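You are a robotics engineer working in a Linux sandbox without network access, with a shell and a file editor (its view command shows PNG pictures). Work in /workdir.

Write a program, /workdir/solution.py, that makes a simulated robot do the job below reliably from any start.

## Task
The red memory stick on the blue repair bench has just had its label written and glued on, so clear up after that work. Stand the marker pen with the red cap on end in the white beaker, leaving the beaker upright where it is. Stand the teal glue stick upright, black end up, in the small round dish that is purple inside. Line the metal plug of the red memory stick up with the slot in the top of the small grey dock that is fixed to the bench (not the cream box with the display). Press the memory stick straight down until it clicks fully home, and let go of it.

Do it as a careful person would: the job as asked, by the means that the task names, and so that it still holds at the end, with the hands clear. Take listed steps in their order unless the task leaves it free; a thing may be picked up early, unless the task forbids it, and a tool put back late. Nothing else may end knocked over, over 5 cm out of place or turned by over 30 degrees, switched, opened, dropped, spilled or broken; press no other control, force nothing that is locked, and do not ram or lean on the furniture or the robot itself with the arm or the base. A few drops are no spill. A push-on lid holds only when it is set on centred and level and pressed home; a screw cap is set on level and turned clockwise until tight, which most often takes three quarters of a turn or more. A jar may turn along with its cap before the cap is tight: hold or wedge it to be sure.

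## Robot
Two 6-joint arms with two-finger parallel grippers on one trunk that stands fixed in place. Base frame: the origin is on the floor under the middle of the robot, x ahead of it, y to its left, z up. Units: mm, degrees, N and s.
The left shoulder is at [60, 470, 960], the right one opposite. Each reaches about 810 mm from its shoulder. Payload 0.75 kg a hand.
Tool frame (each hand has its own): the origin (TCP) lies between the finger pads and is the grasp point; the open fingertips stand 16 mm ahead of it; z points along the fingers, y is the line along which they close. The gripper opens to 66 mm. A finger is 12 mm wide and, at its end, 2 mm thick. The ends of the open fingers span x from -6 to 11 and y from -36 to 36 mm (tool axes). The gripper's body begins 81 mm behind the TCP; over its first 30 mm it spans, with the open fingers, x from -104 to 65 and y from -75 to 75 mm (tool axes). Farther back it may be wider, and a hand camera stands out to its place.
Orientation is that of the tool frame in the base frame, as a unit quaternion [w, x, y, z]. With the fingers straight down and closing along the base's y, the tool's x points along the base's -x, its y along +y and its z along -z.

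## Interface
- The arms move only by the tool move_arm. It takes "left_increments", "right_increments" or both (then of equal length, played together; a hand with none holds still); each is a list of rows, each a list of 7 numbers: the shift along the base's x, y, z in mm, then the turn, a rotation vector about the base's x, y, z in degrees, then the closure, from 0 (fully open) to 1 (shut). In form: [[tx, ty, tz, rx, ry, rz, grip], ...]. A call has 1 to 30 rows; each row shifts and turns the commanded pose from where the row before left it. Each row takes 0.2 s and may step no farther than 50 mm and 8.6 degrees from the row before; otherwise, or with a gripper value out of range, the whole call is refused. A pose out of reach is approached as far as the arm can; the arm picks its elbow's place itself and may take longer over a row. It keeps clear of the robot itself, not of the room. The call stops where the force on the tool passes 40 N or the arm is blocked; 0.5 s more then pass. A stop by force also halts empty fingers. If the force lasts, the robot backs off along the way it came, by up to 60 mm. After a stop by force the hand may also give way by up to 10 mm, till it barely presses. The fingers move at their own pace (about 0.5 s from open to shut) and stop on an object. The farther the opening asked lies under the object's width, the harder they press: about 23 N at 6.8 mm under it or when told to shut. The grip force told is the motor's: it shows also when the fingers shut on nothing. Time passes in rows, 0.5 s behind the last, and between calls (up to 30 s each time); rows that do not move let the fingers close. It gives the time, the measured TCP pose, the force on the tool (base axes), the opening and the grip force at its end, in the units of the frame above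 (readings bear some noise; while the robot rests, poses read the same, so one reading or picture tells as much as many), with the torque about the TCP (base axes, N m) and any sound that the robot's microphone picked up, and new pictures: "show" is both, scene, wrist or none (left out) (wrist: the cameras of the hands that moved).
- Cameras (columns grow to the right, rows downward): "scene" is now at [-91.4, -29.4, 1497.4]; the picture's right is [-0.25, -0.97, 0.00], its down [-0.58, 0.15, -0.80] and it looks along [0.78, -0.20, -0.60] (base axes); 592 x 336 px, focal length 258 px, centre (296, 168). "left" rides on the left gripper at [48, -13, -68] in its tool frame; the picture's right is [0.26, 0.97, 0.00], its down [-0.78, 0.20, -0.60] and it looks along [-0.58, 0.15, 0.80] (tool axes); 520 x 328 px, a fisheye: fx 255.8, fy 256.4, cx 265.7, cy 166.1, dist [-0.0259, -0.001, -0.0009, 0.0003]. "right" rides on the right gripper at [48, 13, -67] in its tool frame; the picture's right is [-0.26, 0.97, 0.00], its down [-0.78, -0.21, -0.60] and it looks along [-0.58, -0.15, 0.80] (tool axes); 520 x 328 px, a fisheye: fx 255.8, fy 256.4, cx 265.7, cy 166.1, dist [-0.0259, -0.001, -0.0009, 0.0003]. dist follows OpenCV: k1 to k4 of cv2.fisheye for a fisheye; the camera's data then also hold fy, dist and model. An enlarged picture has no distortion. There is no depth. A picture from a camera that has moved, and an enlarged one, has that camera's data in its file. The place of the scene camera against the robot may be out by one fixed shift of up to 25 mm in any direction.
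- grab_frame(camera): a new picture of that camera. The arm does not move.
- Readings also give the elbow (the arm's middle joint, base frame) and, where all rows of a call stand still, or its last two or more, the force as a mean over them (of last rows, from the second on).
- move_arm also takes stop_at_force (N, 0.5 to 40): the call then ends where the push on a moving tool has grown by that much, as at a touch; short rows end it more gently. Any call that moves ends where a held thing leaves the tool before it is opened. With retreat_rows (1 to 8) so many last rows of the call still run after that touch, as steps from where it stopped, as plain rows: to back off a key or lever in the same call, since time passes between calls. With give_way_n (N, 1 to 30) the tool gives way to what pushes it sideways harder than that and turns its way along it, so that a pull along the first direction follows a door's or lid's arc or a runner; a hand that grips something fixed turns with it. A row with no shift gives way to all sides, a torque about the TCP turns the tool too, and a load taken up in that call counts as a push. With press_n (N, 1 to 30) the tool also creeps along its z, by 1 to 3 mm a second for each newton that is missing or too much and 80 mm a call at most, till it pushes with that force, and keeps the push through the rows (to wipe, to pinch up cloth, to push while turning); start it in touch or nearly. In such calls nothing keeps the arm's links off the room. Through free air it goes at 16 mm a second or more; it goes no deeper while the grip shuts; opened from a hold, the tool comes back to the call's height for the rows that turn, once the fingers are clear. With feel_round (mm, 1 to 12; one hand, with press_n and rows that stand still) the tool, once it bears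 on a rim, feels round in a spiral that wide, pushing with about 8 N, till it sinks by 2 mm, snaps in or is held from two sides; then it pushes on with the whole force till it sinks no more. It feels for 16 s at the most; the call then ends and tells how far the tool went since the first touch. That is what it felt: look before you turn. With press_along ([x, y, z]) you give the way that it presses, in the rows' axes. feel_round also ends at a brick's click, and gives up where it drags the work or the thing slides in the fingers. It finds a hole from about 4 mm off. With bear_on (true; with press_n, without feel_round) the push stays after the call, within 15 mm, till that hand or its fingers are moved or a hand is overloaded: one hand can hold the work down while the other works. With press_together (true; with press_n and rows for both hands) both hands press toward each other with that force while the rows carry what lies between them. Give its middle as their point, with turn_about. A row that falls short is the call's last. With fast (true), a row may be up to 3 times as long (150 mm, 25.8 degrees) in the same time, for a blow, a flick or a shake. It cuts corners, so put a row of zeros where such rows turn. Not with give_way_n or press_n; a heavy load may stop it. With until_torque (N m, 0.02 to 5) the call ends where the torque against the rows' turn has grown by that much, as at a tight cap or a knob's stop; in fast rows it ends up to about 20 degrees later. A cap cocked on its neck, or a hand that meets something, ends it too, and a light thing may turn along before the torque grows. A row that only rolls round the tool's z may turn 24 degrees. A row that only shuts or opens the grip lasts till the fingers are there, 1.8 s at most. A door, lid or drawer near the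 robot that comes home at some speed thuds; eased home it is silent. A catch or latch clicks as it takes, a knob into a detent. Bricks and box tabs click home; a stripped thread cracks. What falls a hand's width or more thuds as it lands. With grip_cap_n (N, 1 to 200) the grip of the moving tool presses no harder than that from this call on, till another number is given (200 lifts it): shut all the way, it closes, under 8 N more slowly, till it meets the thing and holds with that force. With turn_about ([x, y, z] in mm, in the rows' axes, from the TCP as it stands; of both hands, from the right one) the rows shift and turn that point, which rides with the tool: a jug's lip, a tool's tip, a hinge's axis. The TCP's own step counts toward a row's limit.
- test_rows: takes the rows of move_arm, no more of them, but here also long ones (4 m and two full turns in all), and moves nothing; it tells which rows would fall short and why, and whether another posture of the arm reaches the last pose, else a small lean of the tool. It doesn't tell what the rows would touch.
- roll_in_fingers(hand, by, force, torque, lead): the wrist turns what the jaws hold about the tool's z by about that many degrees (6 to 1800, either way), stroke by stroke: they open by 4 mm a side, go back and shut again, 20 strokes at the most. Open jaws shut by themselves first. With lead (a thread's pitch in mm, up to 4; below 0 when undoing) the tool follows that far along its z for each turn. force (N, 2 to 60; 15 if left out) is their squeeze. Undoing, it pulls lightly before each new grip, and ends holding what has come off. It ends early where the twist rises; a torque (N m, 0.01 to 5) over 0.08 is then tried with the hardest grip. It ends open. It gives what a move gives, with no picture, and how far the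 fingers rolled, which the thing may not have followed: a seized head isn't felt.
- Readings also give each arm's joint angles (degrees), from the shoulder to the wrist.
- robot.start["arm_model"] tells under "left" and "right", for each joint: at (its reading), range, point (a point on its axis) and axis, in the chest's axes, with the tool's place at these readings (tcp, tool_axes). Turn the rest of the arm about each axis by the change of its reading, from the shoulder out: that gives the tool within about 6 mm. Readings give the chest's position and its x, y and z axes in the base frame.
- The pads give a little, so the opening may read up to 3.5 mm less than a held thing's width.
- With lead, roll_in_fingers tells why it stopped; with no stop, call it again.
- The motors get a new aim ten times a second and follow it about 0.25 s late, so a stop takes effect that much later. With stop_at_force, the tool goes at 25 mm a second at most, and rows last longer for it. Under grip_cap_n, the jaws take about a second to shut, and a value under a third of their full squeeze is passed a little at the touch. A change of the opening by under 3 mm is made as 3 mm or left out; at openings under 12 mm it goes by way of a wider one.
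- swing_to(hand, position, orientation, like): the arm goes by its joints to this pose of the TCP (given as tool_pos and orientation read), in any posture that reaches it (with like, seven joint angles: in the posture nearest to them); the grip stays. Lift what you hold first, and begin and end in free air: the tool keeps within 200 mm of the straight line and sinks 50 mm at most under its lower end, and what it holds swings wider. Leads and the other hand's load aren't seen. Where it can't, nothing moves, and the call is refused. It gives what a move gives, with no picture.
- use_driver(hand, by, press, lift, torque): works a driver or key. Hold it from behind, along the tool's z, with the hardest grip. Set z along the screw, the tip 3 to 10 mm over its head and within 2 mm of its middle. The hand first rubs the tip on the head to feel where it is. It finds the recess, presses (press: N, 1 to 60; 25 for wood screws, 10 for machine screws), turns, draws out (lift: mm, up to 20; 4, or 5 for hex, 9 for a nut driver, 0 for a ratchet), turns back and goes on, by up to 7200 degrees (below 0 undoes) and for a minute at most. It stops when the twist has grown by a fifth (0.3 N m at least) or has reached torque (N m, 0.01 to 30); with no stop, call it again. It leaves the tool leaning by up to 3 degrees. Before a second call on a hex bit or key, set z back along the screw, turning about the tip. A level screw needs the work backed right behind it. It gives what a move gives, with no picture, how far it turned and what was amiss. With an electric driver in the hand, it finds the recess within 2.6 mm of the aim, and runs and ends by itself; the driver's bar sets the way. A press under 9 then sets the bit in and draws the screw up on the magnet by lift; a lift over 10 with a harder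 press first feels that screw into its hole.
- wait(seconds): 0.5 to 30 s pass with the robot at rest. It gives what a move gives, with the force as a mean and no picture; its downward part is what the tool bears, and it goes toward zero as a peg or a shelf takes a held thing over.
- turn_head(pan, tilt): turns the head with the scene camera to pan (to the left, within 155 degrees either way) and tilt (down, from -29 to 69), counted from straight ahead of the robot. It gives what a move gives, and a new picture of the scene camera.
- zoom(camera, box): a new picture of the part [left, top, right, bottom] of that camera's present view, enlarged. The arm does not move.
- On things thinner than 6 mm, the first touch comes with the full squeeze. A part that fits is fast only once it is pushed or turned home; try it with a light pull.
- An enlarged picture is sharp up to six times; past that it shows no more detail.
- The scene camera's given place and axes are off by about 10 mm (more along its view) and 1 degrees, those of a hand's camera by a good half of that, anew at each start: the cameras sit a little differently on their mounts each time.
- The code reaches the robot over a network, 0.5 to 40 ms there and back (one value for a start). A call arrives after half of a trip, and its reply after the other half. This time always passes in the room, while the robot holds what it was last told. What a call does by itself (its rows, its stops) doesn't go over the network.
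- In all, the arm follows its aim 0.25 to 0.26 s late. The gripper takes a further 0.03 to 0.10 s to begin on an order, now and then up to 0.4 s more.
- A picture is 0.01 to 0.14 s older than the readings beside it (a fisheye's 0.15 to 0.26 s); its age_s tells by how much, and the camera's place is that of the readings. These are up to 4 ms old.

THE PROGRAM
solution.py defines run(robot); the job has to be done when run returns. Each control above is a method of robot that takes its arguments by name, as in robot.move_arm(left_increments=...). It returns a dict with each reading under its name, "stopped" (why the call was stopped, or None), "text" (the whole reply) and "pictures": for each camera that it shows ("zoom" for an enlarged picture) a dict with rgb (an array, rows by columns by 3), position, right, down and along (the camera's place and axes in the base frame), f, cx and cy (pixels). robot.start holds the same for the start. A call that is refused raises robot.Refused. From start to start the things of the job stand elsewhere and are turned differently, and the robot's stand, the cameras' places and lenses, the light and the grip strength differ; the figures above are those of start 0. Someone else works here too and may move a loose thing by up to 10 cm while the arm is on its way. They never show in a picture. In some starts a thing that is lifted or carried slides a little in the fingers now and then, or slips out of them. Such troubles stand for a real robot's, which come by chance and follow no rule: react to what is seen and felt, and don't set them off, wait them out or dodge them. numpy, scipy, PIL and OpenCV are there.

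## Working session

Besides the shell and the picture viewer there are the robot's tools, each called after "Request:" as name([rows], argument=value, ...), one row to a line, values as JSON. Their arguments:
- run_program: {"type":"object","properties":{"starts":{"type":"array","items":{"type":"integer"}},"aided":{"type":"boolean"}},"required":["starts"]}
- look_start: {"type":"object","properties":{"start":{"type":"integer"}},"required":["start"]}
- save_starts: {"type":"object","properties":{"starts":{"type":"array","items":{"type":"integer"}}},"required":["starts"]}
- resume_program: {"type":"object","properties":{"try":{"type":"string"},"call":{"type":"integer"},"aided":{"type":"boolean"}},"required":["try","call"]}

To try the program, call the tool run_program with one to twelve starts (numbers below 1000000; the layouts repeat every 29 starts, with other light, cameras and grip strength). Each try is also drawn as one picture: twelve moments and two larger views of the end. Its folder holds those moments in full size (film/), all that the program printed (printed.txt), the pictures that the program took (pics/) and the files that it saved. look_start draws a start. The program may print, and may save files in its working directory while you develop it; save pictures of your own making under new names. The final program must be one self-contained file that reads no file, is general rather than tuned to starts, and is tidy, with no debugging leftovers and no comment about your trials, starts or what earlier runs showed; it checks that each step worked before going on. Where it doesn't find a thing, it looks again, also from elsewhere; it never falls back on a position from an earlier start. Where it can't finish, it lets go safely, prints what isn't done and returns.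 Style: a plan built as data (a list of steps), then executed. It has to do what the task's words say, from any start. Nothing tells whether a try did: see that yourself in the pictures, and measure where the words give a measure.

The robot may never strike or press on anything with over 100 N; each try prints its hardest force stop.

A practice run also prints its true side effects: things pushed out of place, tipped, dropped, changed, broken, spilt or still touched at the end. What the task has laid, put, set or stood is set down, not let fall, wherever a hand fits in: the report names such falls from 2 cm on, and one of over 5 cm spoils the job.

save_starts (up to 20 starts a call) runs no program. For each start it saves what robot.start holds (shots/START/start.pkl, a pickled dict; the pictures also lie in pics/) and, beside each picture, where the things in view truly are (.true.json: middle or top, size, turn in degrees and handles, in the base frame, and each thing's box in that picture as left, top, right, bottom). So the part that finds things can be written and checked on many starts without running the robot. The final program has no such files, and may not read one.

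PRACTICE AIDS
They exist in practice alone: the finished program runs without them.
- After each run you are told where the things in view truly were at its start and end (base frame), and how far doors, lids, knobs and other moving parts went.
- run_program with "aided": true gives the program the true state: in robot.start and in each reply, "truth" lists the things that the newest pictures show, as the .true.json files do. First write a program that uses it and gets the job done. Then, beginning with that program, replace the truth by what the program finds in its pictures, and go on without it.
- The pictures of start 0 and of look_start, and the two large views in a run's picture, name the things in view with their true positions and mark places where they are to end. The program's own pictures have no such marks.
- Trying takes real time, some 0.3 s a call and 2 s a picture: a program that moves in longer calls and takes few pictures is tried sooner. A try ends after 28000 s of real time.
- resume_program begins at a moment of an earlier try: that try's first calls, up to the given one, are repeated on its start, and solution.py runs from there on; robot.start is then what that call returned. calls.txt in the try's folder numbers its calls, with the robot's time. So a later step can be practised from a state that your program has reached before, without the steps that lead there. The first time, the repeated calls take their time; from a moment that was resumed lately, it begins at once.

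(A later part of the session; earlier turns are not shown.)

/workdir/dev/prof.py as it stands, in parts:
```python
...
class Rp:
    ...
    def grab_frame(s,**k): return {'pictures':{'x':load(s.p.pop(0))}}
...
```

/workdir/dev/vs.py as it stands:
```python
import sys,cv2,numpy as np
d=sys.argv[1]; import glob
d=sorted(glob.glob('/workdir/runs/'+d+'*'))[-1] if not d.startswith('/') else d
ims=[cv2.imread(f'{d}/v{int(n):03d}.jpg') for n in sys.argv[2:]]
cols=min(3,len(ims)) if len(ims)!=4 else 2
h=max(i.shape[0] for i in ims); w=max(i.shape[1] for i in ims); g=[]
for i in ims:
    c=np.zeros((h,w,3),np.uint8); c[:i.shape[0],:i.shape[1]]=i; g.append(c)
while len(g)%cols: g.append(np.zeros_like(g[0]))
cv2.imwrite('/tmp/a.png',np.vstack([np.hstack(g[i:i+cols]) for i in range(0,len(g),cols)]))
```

View /workdir/runs/017_start5/film.png

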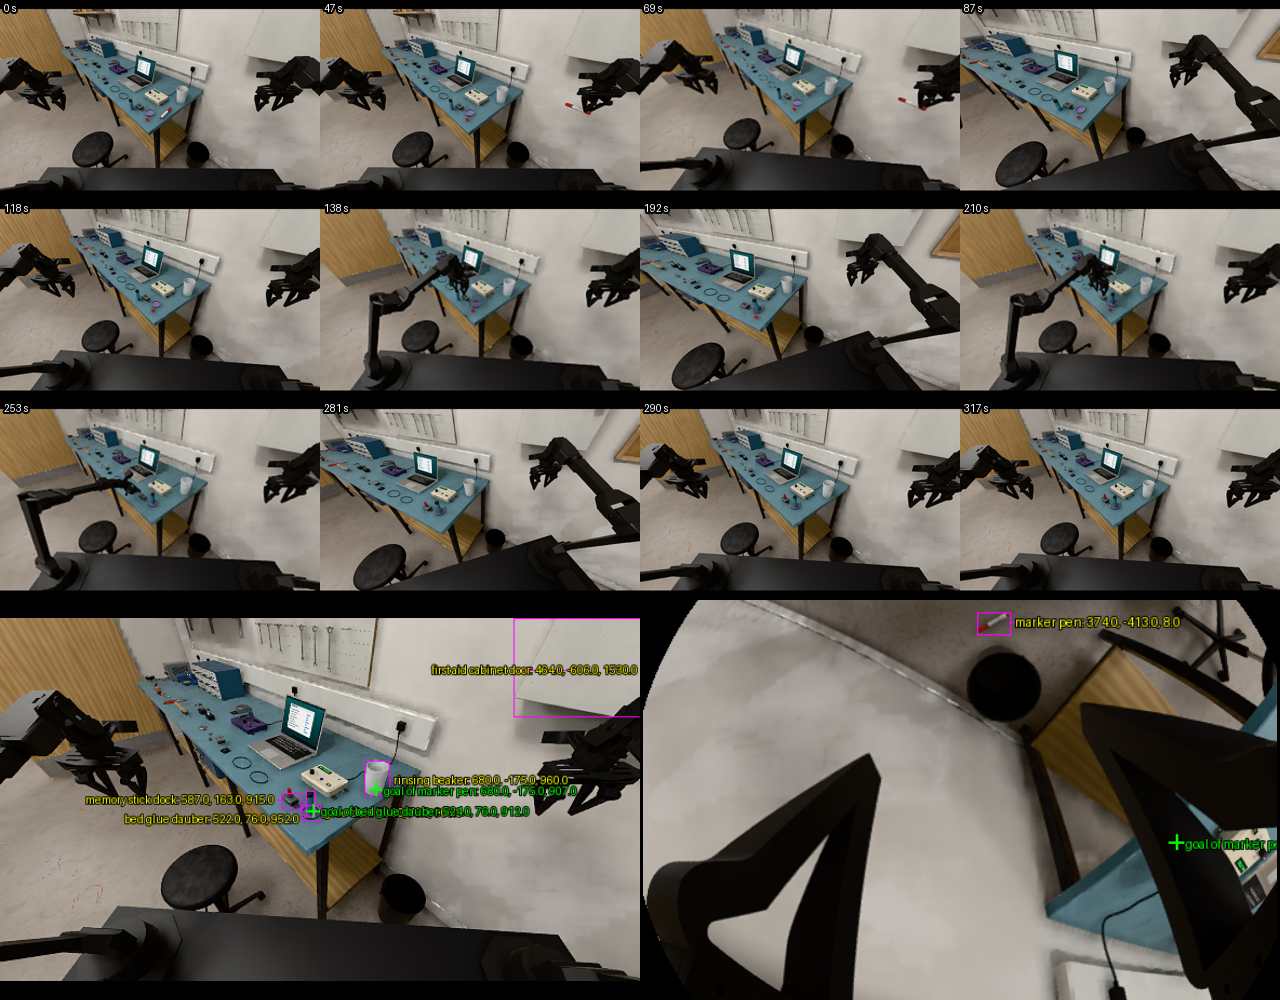

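```bash
cd /workdir && cat > dev/e11.py <<'E'
def run(robot):
    print(robot.start['right_opening'],[t for t in robot.start['truth'] if 'pen' in t['name']])
    r=robot.grab_frame(camera='right'); r=robot.zoom(camera='right',box=[170,60,330,220]); print([t for t in r['truth'] if 'pen' in t['name']])
E
cp dev/e11.py solution.py; sed -n 22,29p runs/017_start5/calls.txt; awk '/carry_out stick/{f=1} f' runs/017_start19/log.txt | cut -c1-190 | head -90
```

```text
22 25.0 s move_arm
23 26.7 s move_arm
24 28.4 s move_arm
25 28.4 s zoom
26 35.4 s move_arm
27 39.3 s move_arm
28 45.6 s move_arm
29 45.6 s zoom
carry_out stick #76
 best_way stick #76
  -> grip(left m1.27 op34 at[ 1.7 13.6 14.4] z[-0.12, -0.98, -0.17] x[0.02, 0.17, -0.98])
 look_over grip(left m1.27 op34 at[ 1.7 13.6 14.4] z[-0.12, -0.98, -0.17] x[0.02, 0.17, -0.98]) memory stick #76
  look_at left #76
   travel left #77
    q [45.9 34.6 45.6  9.3 93.4 91.6] err [-0.1  0.9  0.5 -0.6  0.2  0. ]
   take_bearings left #78
     locate v033 cream 8 like 0.73 d [ 3.6  7.6 -5.3] [ 0.9 -1.1  0.7]
    bias [-5.9 -6.2  1.9] [-0.3  1.6 -2.4]
  sight left memory stick #79
    locate v034 red 2 like 0.97 d [-1.   0.7  1.7] [-0.3 -0.5  0.4]
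 best_way stick #80
  -> grip(left m1.20 op34 at[ 1.7 13.6 14.4] z[-0.12, -0.98, -0.17] x[0.02, 0.17, -0.98])
 pick grip(left m1.20 op34 at[ 1.7 13.6 14.4] z[-0.12, -0.98, -0.17] x[0.02, 0.17, -0.98]) memory stick #80
  travel left #81
   q [44.3 34.8 59.6  8.8 78.3 88.6] err [ 0.1  0.9 -0.9 -0.1  0.5  0.3]
  sight left memory stick #82
    locate v035 red 2 like 0.98 d [ 1.1 -0.4  0.2] [-0.3 -0.5 -0.2]
   line err [0.1 1.6 3.4] [-0.2 -0.3  0.3] op 34.7 F [ 3.4 -1.4  4.2] jr 31
   line err [-0.5 -1.3  1. ] [-0.1 -0.  -0.2] op 34.7 F [-2.5  3.7  3.5] jr 30
  sight left memory stick #85
    locate v036 red 2 like 0.98 d [ 0.2 -0.7  0.3] [-0.5  0.2 -0.3]
   line err [0.8 0.9 1. ] [-0.2  0.   0. ] op 35.0 F [ 5.  -2.6 10.1] jr 29
   line err [0.8 0.8 1.1] [-0.1  0.1 -0.1] op 35.0 F [-15.1  16.2   0.5] jr 29
   line err [ -0.5  -0.5 -10.7] [ 0.8  0.5 -0.2] op 17.1 F [ 1.8 -0.6 -8. ] jr 29
  inspect_hold left #90
    locate v037 red 2 like 0.93 d [-0.3  0.2  0.3] [1.6 0.4 0.4]
   hold: tool at [ 1.2 14.1 15. ] z [-0.09, -0.98, -0.17] op 17.1 est [411.9  42.7 938.4] true (array([417.,  49., 939.]), 134.0, 90)
 bring_over stick left #91
  best_seat stick left #91
   -> m0.47 tool z [0.61, -0.77, -0.17] x [-0.11, 0.13, -0.99]
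  travel left #91
   q [  27.9   22.   107.8  144.    36.4 -154.3] err [ 0.2 -1.1  0.5  0.9 -0.3 -0.5]
  inspect_hold left #93
    locate v038 red 2 like 0.85 d [ 0.1 -0.1 -0.4] [ 3.3 -0.1  0.4]
   hold: tool at [ 0.4 13.7 15.1] z [-0.03, -0.98, -0.17] op 16.8 est [545.6 118.3 979.3] true (array([556., 131., 976.]), 43.0, 2)
  line err [1.9 1.3 0.7] [-0.2 -0.2  0.2] op 16.8 F [-1.3  1.6  4.5] jr 7
 plug_offset left dock #95
   locate v039 grey 2 like 0.81 d [-8.4 -3.6  3.1] [-0.7  1.8 -1.4]
  inspect_hold left #96
    locate v040 red 2 like 0.86 d [-0.1 -0.   0.1] [ 0.2 -0.3  0.1]
   hold: tool at [ 0.4 13.7 15. ] z [-0.03, -0.98, -0.18] op 16.8 est [549.5 118.2 964.3] true (array([560., 132., 961.]), 46.0, 2)
  offset [ 9.7  4.5 16.1]
  line err [-0.4 -1.  -0.3] [-0.1  0.1 -0. ] op 16.8 F [ 0.8 -1.   4.6] jr 11
  line err [-0.7 -0.1 -1.7] [0.2 0.2 0.2] op 16.8 F [12.1 -5.8 -4.7] jr 10
 plug_offset left dock #98
   locate v041 grey 2 like 0.71 d [1.3 1.  0.3] [ 0.1 -0.1  0.2]
  inspect_hold left #99
    locate v042 red 2 like 0.9 d [ 0.1  0.  -0. ] [ 0.   0.3 -0.1]
   hold: tool at [ 0.4 13.7 15.1] z [-0.03, -0.98, -0.17] op 16.8 est [546.7 117.1 952.1] true (array([550., 127., 952.]), 45.0, 1)
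  offset [-2.2 -0.8  6.2]
  line err [ 0.4 -0.2  0.5] [-0.3 -0.3 -0.1] op 16.8 F [-11.9   5.6   4.6] jr 10
 plug_offset left dock #100
   locate v043 grey 2 like 0.79 d [-0.1 -0.8  0. ] [-0.   0.  -0.3]
  inspect_hold left #101
    locate v044 red 2 like 0.87 d [-0.1  0.2  0. ] [-0.5 -0.2 -0.1]
   hold: tool at [ 0.3 13.7 15.1] z [-0.04, -0.98, -0.17] op 16.8 est [548.  116.8 954.7] true (array([552., 128., 955.]), 45.0, 0)
  offset [0.8 0.5 9.1]
  line err [ 0.2 -0.2  2.3] [-0.2 -0.  -0. ] op 16.8 F [-8.8  4.2  3.8] jr 11
 plug_offset left dock #102
   locate v045 grey 2 like 0.64 d [ 1.4 -0.7 -0.8] [ 4.8  4.6 -0.3]
  inspect_hold left #103
    locate v046 red 2 like 0.81 d [-0.   0.   0.1] [ 0.1 -0.1 -0. ]
   hold: tool at [ 0.3 13.8 15.1] z [-0.04, -0.98, -0.18] op 16.8 est [547.8 116.8 948.4] true (array([552., 127., 949.]), 44.0, 0)
  offset [-2.2  1.5  3.5]
 press_home left #103
  push at [541.2 125.5 959.4] F [-8.4  5.   4.5] (array([556., 124., 946.]), 43.0, 18)
  push at [541.2 125.3 959.2] F [ 3.2 -1.6  8.5] (array([556., 124., 946.]), 43.0, 18)
  push at [540.4 125.5 959.1] F [12.9 -9.  10.5] (array([555., 124., 945.]), 43.0, 18)
  push at [539.5 126.5 958.9] F [11.7 -9.8 11. ] (array([554., 124., 945.]), 43.0, 16)
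  push at [538.5 127.5 958.8] F [ 15.5 -12.2  18.6] (array([554., 125., 945.]), 43.0, 14)
  push at [538.3 127.8 958.7] F [11.8 -9.1 17.9] (array([554., 125., 945.]), 43.0, 14)
  push at [537.9 128.3 956.9] F [ 9.1 -7.4 21.1] (array([553., 126., 945.]), 43.0, 13)
  push at [537.7 128.3 956.5] F [ 9.3 -7.9 28.5] (array([553., 126., 945.]), 43.0, 13)
  push at [537.1 128.6 955.4] F [ 7.3 -6.  30. ] (array([553., 126., 945.]), 43.0, 12)
  push at [536.6 129.  953.7] F [-1.4 -2.6 33.1] (array([553., 126., 946.]), 43.0, 11)
  push at [537.7 130.1 955.4] F [ 4.3 -3.6  1.6] (array([554., 127., 947.]), 43.0, 10)
  line err [-0.2  0.7 -8.4] [ 0.4  0.8 -0.1] op 16.8 F [  2.7  -1.5 -10.5] jr 17
 inspect_hold left #115
   locate v047 red 2 like 0.7 d [-6.4 -0.1 -2.7] [1.8 3.1 0.5]
  hold: tool at [ 0.  12.7  7.6] z [-0.0, -0.99, -0.12] op 16.8 est [545.7 121.9 950.5] true (array([554., 128., 951.]), 43.0, 11)
 plug_offset left dock #116
   locate v048 grey 2 like 0.62 d [-1.2  1.7  1.4] [-2.6 -2.8 -0.1]
  inspect_hold left #117
    locate v049 red 2 like 0.83 d [-0.6  0.1  0.3] [-0.3 -0.9 -0. ]
   hold: tool at [ 0.  12.9  7.3] z [-0.01, -0.99, -0.14] op 16.8 est [546.  121.7 951. ] true (array([554., 128., 954.]), 43.0, 10)
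  offset [-0.3  3.2  4.3]
  line err [1.6 1.3 8.2] [-0.2 -0.8 -0.3] op 16.8 F [ 1.8 -0.3  6.4] jr 10
  line err [-0.4 -0.1 -0.7] [-0.4  0.1  0.4] op 16.8 F [0.  1.4 5.8] jr 9
```

Request:
resume_program(try="017_start5", call=27, aided=true)

```text
start 5: the program ran to its end; ended at 39 s after 2 calls; force stops 0; side effects: marker is still touched; picture: runs/018_start5/film.png
truly, at the start (base frame, mm): marker pen middle [521.0, -43.0, 909.0], turned -36.0 degrees; rinsing beaker middle [680.0, -175.0, 960.0], turned 106.0 degrees; bed glue dauber middle [564.0, 216.0, 949.0], turned 39.0 degrees; glue dish middle [524.0, 76.0, 906.0], turned 136.0 degrees; memory stick dock middle [587.0, 163.0, 915.0], turned -135.0 degrees; first aid cabinet door middle [464.0, -606.0, 1530.0], turned to 0.0 degrees (shut 0.0, open 105.0)
truly, at the end (base frame, mm): marker pen middle [683.0, -174.0, 1129.0], turned -41.0 degrees; rinsing beaker middle [680.0, -175.0, 960.0], turned 106.0 degrees; bed glue dauber middle [564.0, 216.0, 949.0], turned 39.0 degrees; glue dish middle [524.0, 76.0, 906.0], turned 136.0 degrees; memory stick dock middle [587.0, 163.0, 915.0], turned -135.0 degrees; memory stick writer plug middle [909.0, -301.0, 1090.0], turned -135.0 degrees; memory stick writer cord middle [841.0, -204.0, 932.0]; writer file dial middle [732.0, 88.0, 950.0], turned to 0.0 degrees (shut 0.0, open 120.0); memory stick middle [453.0, 85.0, 904.0], turned 135.0 degrees
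truly, parts that move: first aid cabinet door turns from 0 (shut) to 105 (open) degrees: 0 at the start, 0 to 0 on the way, 0 at the end; writer copy button slides from 0 (shut) to 3 (open) mm: -0 at the start, -0 to -0 on the way, -0 at the end; writer file dial turns from 0 (shut) to 120 (open) degrees: 0 at the start, 0 to 0 on the way, 0 at the end
15.5 [{'name': 'marker pen', 'centre': [683.0, -174.0, 1129.0], 'size': [135.0, 20.0, 18.0], 'yaw': -41.0, 'tilt': 91, 'foot_top_z': [1061.0, 1197.0]}]
[{'name': 'marker pen', 'centre': [683.0, -174.0, 1129.0], 'size': [135.0, 20.0, 18.0], 'yaw': -41.0, 'tilt': 91, 'foot_top_z': [1061.0, 1197.0]}]
```

```bash
cd /workdir && python dev/vs.py 017_start19 39 41 43 45 48 50; awk '/carry_out stick/{f=1} f' runs/017_start19/log.txt | cut -c1-190 | tail -n +91 | grep -vE "inspect_hold|locate v... red" | head -100
```

```text
 plug_offset left dock #119
   locate v050 grey 2 like 0.73 d [-0.7 -0.6 -2.8] [-2.1 -1.8  0.4]
   hold: tool at [-0.2 12.9  7.8] z [-0.01, -0.99, -0.13] op 16.8 est [547.2 117.1 952.7] true (array([553., 126., 954.]), 45.0, 4)
  offset [ 0.9 -0.1 10. ]
  line err [-0.2 -0.3  2.5] [-0.1 -0.1 -0.4] op 16.8 F [ 2.3 -1.   6.8] jr 5
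 plug_offset left dock #121
   locate v052 grey 2 like 0.47 d [-4.8  1.5  4.5] [ 0.   1.2 -3.8]
  TROUBLE the hand camera does not show the plug and the slot clearly
clear_hands #122
  hold: tool at [-0.2 -2.7 13.3] z [-0.02, -0.41, -0.91] op 16.8 est [545.1 119.  947. ] true (array([551., 127., 947.]), 45.0, 0)
  line err [-0.4 -0.4 -4.2] [ 0.4  0.5 -0.4] op 16.8 F [  1.9   0.2 -10.8] jr 8
 set_down left #124
  travel left #124
   q [30.2 49.7 49.4 62.8 97.1 71.7] err [ 0.1 -3.  -0.3 -0.4 -0.8  0.3]
   hold: tool at [-0.2 -2.7 13.3] z [-0.02, -0.41, -0.91] op 16.8 est [414.7  41.  975.8] true (array([416.,  45., 983.]), 135.0, 149)
   TEXT stopped in row 4 (left hand): the force on the tool passed its limit at 43 N (the readings are from after the stop); the commanded pose is now the measured one
   TROUBLE the left arm was stopped: stopped in row 4 (left hand): the force on the tool passed its limit at 43 N (the readings are from after the stop); the commanded pose is now the measur
clear_hands #128
  hold: tool at [ 0.1 12.   9. ] z [-0.0, -0.99, -0.11] op 16.8 est [414.   39.2 974.9] true (array([416.,  44., 983.]), 136.0, 149)
  line err [ 1.4 -0.4  0.5] [-0.  -0.4 -0.3] op 16.8 F [-6.6  3.9 -5.4] jr 17
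 set_down left #130
  travel left #130
   q [46.9 43.5 41.3  7.1 95.2 89.7] err [ 0.1  0.1 -0.6  0.1  1.  -1.5]
   hold: tool at [-0.2 12.2  9.2] z [0.0, -0.99, -0.11] op 16.8 est [409.4  43.6 951.6] true (array([408.,  47., 954.]), 131.0, 92)
   line err [-3.6  3.4 -0.2] [ 0.3  0.3 -0.3] op 16.8 F [  9.3 -10.4  17.9] jr 23
   line err [ 0.3 -0.5 -0.3] [-0.1  0.   0. ] op 16.8 F [-18.4  17.7  -0.3] jr 22
  let_go left #134
    line err [ 3.5 -2.2 -4.4] [ 0.3 -0.1  0.4] op 30.0 F [-21.5  21.6  -7.8] jr 9
 travel left #136
  q [ -0.9 -19.6  90.3   1.2 109.3  -0.8] err [-0.7 -0.2 -0.4  1.1  0.5 -0.6]
review #137
 survey #137
   locate v057 white 1 like 1.0 d [ 0.  -0.  -0.4] [ -0.1  -0.5 -10.9]
   locate v058 purple 2 like 0.8 d [0.1 0.  0.1] [  1.4  -0.7 -17.1]
  unseen [] {'eaker': [625, -215, 960], 'dish': [506, 55, 906]}
  locate v059 teal 3 like 0.94 d [-5.9  0.6 -0.1] [ 1.9 -0.  -4. ]
 survey #141
  unseen [] {'stick': [408, 40, 904]}
 left ['stick'] unseen []
carry_out stick #143
 best_way stick #143
  -> grip(left m1.74 op34 at[ 1.7 13.6 14.4] z[-0.12, -0.98, -0.17] x[0.02, 0.17, -0.98])
 look_over grip(left m1.74 op34 at[ 1.7 13.6 14.4] z[-0.12, -0.98, -0.17] x[0.02, 0.17, -0.98]) memory stick #143
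  look_at left #143
   travel left #144
    q [46.7 33.9 46.1  9.6 93.2 90.3] err [ 0.2  0.9 -0.7 -0.9  0.3  0.2]
   take_bearings left #145
     locate v061 cream 8 like 0.74 d [8.1 7.6 1.3] [ 0.9 -1.5  1.5]
    bias [-4.4 -5.5 -0.1] [-0.5  1.3 -2.5]
  sight left memory stick #146
 best_way stick #147
  -> grip(left m1.66 op34 at[ 1.7 13.6 14.4] z[-0.12, -0.98, -0.17] x[0.02, 0.17, -0.98])
 pick grip(left m1.66 op34 at[ 1.7 13.6 14.4] z[-0.12, -0.98, -0.17] x[0.02, 0.17, -0.98]) memory stick #147
  travel left #148
   q [45.3 34.3 62.8  8.7 76.8 88.2] err [ 0.4 -0.   3.1 -0.2 -1.8  0.6]
  sight left memory stick #149
   line err [ 0.3  0.9 14.6] [-0.9 -0.9  0.1] op 35.0 F [-12.6  13.3  -2.1] jr 32
   line err [ 1.2 -1.4  1.2] [-0.5 -0.4 -0.3] op 35.0 F [-12.8  13.2  -2.2] jr 30
  sight left memory stick #152
   line err [0.3 2.8 0.8] [0.1 0.2 0.1] op 34.7 F [0.7 0.8 6.6] jr 30
   line err [0.6 1.3 1. ] [-0.1 -0.   0.3] op 35.0 F [-9.2 12.   1.4] jr 30
   line err [-0.4 -1.3 -9.2] [0.5 0.6 0. ] op 17.1 F [ 2.4 -1.3 -7.9] jr 30
   hold: tool at [ 1.1 14.2 15.5] z [-0.1, -0.98, -0.17] op 17.1 est [407.1  39.  940.3] true (array([410.,  45., 941.]), 133.0, 90)
 bring_over stick left #158
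  best_seat stick left #158
   -> m0.54 tool z [0.61, -0.78, -0.17] x [-0.11, 0.13, -0.99]
  travel left #158
   q [  27.6   21.9  106.5  138.7   34.4 -149.7] err [-0.2 -0.9 -0.9 -3.8 -1.9  3.2]
   hold: tool at [ 0.5 13.9 15.6] z [-0.05, -0.98, -0.17] op 17.1 est [547.2 117.  977.2] true (array([556., 129., 974.]), 43.0, 2)
  line err [0.3 2.6 1.2] [0.3 0.  0.5] op 17.1 F [ 3.1 -0.3  7.1] jr 9
 plug_offset left dock #162
   locate v067 grey 2 like 0.79 d [-6.2 -2.6  3.3] [-0.8  1.5 -1.4]
   hold: tool at [ 0.5 14.  15.6] z [-0.05, -0.98, -0.18] op 17.1 est [547.9 119.7 964.7] true (array([556., 132., 962.]), 47.0, 2)
  offset [ 6.   5.  16.2]
  line err [-0.7 -0.3 -1.1] [-0.3  0.1  0.3] op 17.1 F [ 1.2 -1.5  5.3] jr 12
  line err [ 0.4 -1.2  1.7] [ 0.  -0.4 -0.5] op 17.1 F [-4.   1.9 -5.1] jr 13
 plug_offset left dock #165
   locate v069 grey 2 like 0.81 d [0.5 0.1 0.2] [-0.   0.  -0.2]
   hold: tool at [ 0.4 13.9 15.6] z [-0.05, -0.98, -0.17] op 17.1 est [547.9 116.  955.8] true (array([551., 126., 956.]), 44.0, 0)
  offset [ 0.  -1.1 10.1]
  line err [-0.5  0.5  0.6] [-0.3 -0.1  0.1] op 17.1 F [ 1.5 -1.5  7.3] jr 11
 plug_offset left dock #167
   locate v071 grey 2 like 0.62 d [ 4.5 -2.3 -0.3] [0.6 0.6 0.2]
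   hold: tool at [ 0.4 14.  15.8] z [-0.04, -0.98, -0.19] op 17.1 est [547.1 117.2 946.7] true (array([551., 128., 947.]), 45.0, 1)
  offset [-4.7  2.2  1.5]
 press_home left #168
  push at [538.  126.2 961.8] F [-16.1   7.6  11. ] (array([554., 125., 947.]), 44.0, 9)
  push at [538.4 126.  961.4] F [-7.5  4.7 11.3] (array([554., 125., 946.]), 43.0, 10)
  push at [538.5 126.  961. ] F [-2.6 -1.  16.4] (array([554., 125., 946.]), 43.0, 10)
  push at [538.2 125.9 960.1] F [ 3.6 -6.  16. ] (array([554., 125., 946.]), 43.0, 11)
  push at [538.  126.1 960. ] F [ 5.1 -6.  21.4] (array([554., 125., 946.]), 43.0, 10)
  push at [537.8 126.3 959.7] F [ 7.9 -9.9 22.9] (array([554., 126., 946.]), 43.0, 10)
  push at [537.6 126.8 959. ] F [ 6.8 -8.6 25.6] (array([553., 126., 946.]), 43.0, 9)
  push at [536.4 128.3 955.9] F [ 5.2 -5.4 28.2] (array([553., 127., 946.]), 43.0, 6)
  TEXT heard: snap
  push at [536.3 128.2 955. ] F [-2.8 -2.3 33.8] (array([553., 127., 946.]), 43.0, 5)
  push at [535.6 128.  955.1] F [ 2.1 -1.7 -0.4] (array([553., 126., 946.]), 43.0, 4)
 let_go left #178
   line err [-0.4 -1.7 -8.1] [ 0.   1.  -0.7] op 30.0 F [ 2.8 -0.7 -9.9] jr 19
clear_hands #181
```

View /tmp/a.png

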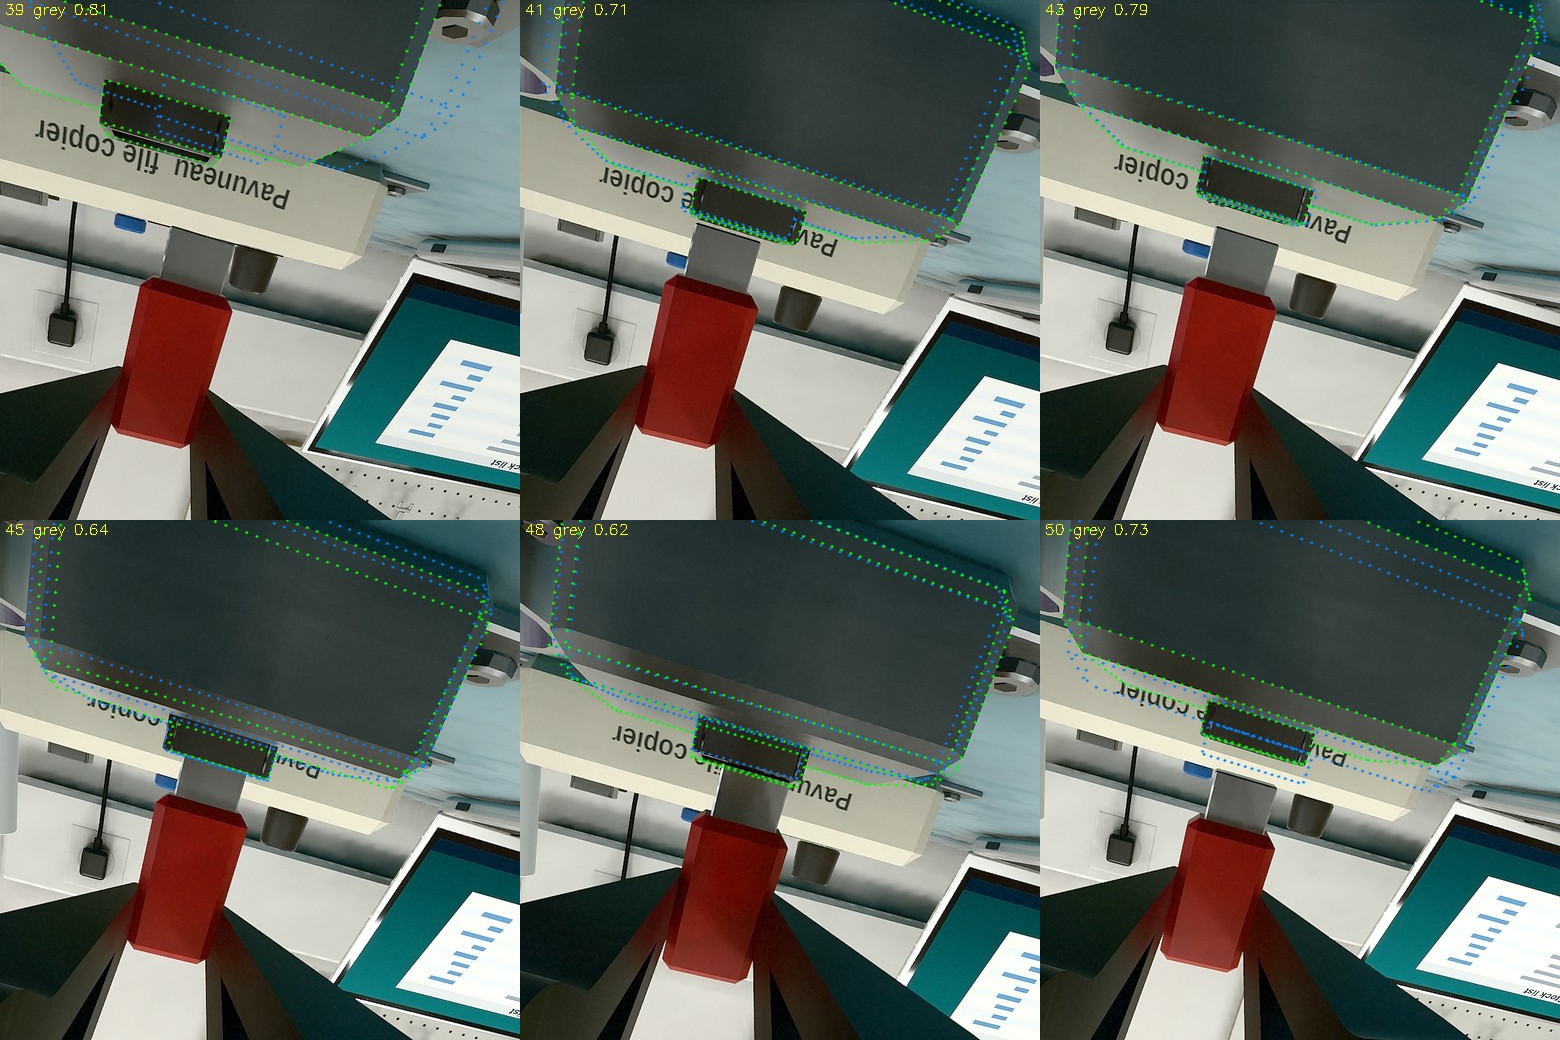

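```bash
cd /workdir && grep -E "v05[2-6]|v047" runs/017_start19/log.txt; python dev/vs.py 017_start19 47 52 53 54 55 71; for s in 10 22 5; do echo == $s; awk '/bring_over stick/{f=1} f' runs/017_start$s/log.txt | cut -c1-150 | grep -E "grey|offset \[|push|snap|let_go" | head -22; done
```

```text
   locate v047 red 2 like 0.7 d [-6.4 -0.1 -2.7] [1.8 3.1 0.5]
   locate v052 grey 2 like 0.47 d [-4.8  1.5  4.5] [ 0.   1.2 -3.8]
   locate v053 red 2 like 0.67 d [ 1.9  0.  -2.9] [ -0.8 -58.1   0.5]
    locate v054 red 2 like 0.6 d [ 1.4 -0.2  0.4] [ 0.1  2.6 -0.3]
   locate v055 red 2 like 0.87 d [-0.4 -0.4  2. ] [ 1.1 59.  -0.3]
    locate v056 red 2 like 0.98 d [0.1 0.2 0.1] [0.3 0.1 0.2]
== 10
   locate v037 grey 2 like 0.77 d [2.3 1.6 4.4] [ 0.8 -0.3  0.8]
  offset [-1.4 -1.3 13.7]
   locate v039 grey 2 like 0.81 d [-0.3  0.6 -0.1] [-0.1  0.  -0. ]
  offset [-0.3 -1.2  6.5]
   locate v041 grey 2 like 0.8 d [0.2 0.1 0.1] [ 0.1 -0.   0.1]
  offset [-0.2  0.4  8.3]
   locate v043 grey 2 like 0.73 d [ 0.2 -0.5 -0. ] [ 0.8  0.9 -0.4]
  offset [-0.5  2.   3.7]
  push at [610.1 168.9 969.1] F [-14.    6.4   5. ] (array([588., 162., 947.]), 43.0, 1)
  push at [610.3 168.4 968.9] F [-6.5  4.8  9.2] (array([588., 162., 947.]), 42.0, 2)
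  push at [610.3 168.2 968.8] F [ 0.4  1.5 11.4] (array([588., 162., 947.]), 42.0, 2)
  push at [610.2 168.1 968.6] F [ 6.8  1.1 15.3] (array([588., 162., 947.]), 42.0, 2)
  TEXT heard: snap
  push at [610.  168.8 967.3] F [ 8.3 -1.3 18.6] (array([587., 162., 946.]), 42.0, 2)
  push at [609.7 169.  966.9] F [ 0.8  0.5 20.2] (array([587., 162., 946.]), 42.0, 1)
  push at [608.9 169.2 967.4] F [-1.5 -0.7 -4.8] (array([587., 163., 946.]), 42.0, 1)
 let_go left #105
== 22
   locate v037 grey 2 like 0.79 d [-11.1  -9.6   2.5] [ 2.4  1.8 -0.7]
  offset [ 9.  10.5 15.2]
   locate v039 grey 2 like 0.67 d [ 2.2 -1.6  0.1] [ 0.7  1.  -0.6]
  offset [-2.7  1.4  6.4]
   locate v041 grey 2 like 0.77 d [-1.   2.4  0.3] [-0.8 -1.2  0.7]
  offset [ 1.7 -2.6  8.9]
   locate v043 grey 2 like 0.82 d [-0.6 -0.  -0.1] [ 0.1  0.1 -0. ]
  offset [0.5 0.2 9.1]
   locate v045 grey 2 like 0.81 d [-0.4 -0.8 -0. ] [-0.3  0.1 -0.2]
  offset [ 1.7 -0.9  1.5]
  push at [386.7 280.  965.9] F [ 4.2 -1.5  3.7] (array([410., 268., 947.]), 44.0, 2)
  TEXT heard: snap
  push at [386.8 280.7 964.9] F [2.9 1.7 7.6] (array([410., 269., 946.]), 45.0, 0)
  push at [386.8 280.8 964.8] F [ 5.  -1.2 12. ] (array([410., 269., 946.]), 45.0, 0)
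  push at [386.9 280.7 964.9] F [ 0.3  2.6 -1.8] (array([410., 269., 946.]), 45.0, 0)
 let_go left #107
== 5
   locate v211 grey 2 like 0.81 d [ -2.2 -20.6   1.8] [-4.6 -2.3 -1.6]
  offset [ 2.5 15.3 19.6]
   locate v213 grey 2 like 0.82 d [ 1.  -3.6  3.7] [ 1.4  1.4 -0.3]
  offset [-1.4  3.   5.4]
   locate v215 grey 2 like 0.79 d [-0.4  1.3 -2.1] [0.4 0.3 0.2]
  offset [ 0.2 -1.   7.9]
   locate v217 grey 2 like 0.83 d [ 0.1 -0.2  0.9] [-0.1 -0.  -0.1]
  offset [0.2 0.3 2.4]
  push at [562.2 189.4 970.6] F [ 6.  -0.2  7.7] (array([587., 163., 947.]), 45.0, 0)
  push at [562.3 188.9 970.8] F [ 1.6  0.  11. ] (array([587., 163., 947.]), 45.0, 0)
  push at [562.1 189.1 970.8] F [ 4.9 -2.2 14.6] (array([587., 163., 947.]), 44.0, 1)
  TEXT heard: snap
  push at [561.6 189.2 969.9] F [ 7.9 -3.6 16.9] (array([587., 163., 946.]), 44.0, 1)
  push at [561.6 189.3 969.9] F [ 6.7 -3.9 18.9] (array([587., 163., 946.]), 44.0, 1)
  push at [561.8 189.  969.3] F [-0.5 -0.1 -0.9] (array([587., 163., 946.]), 44.0, 0)
 let_go left #354
```

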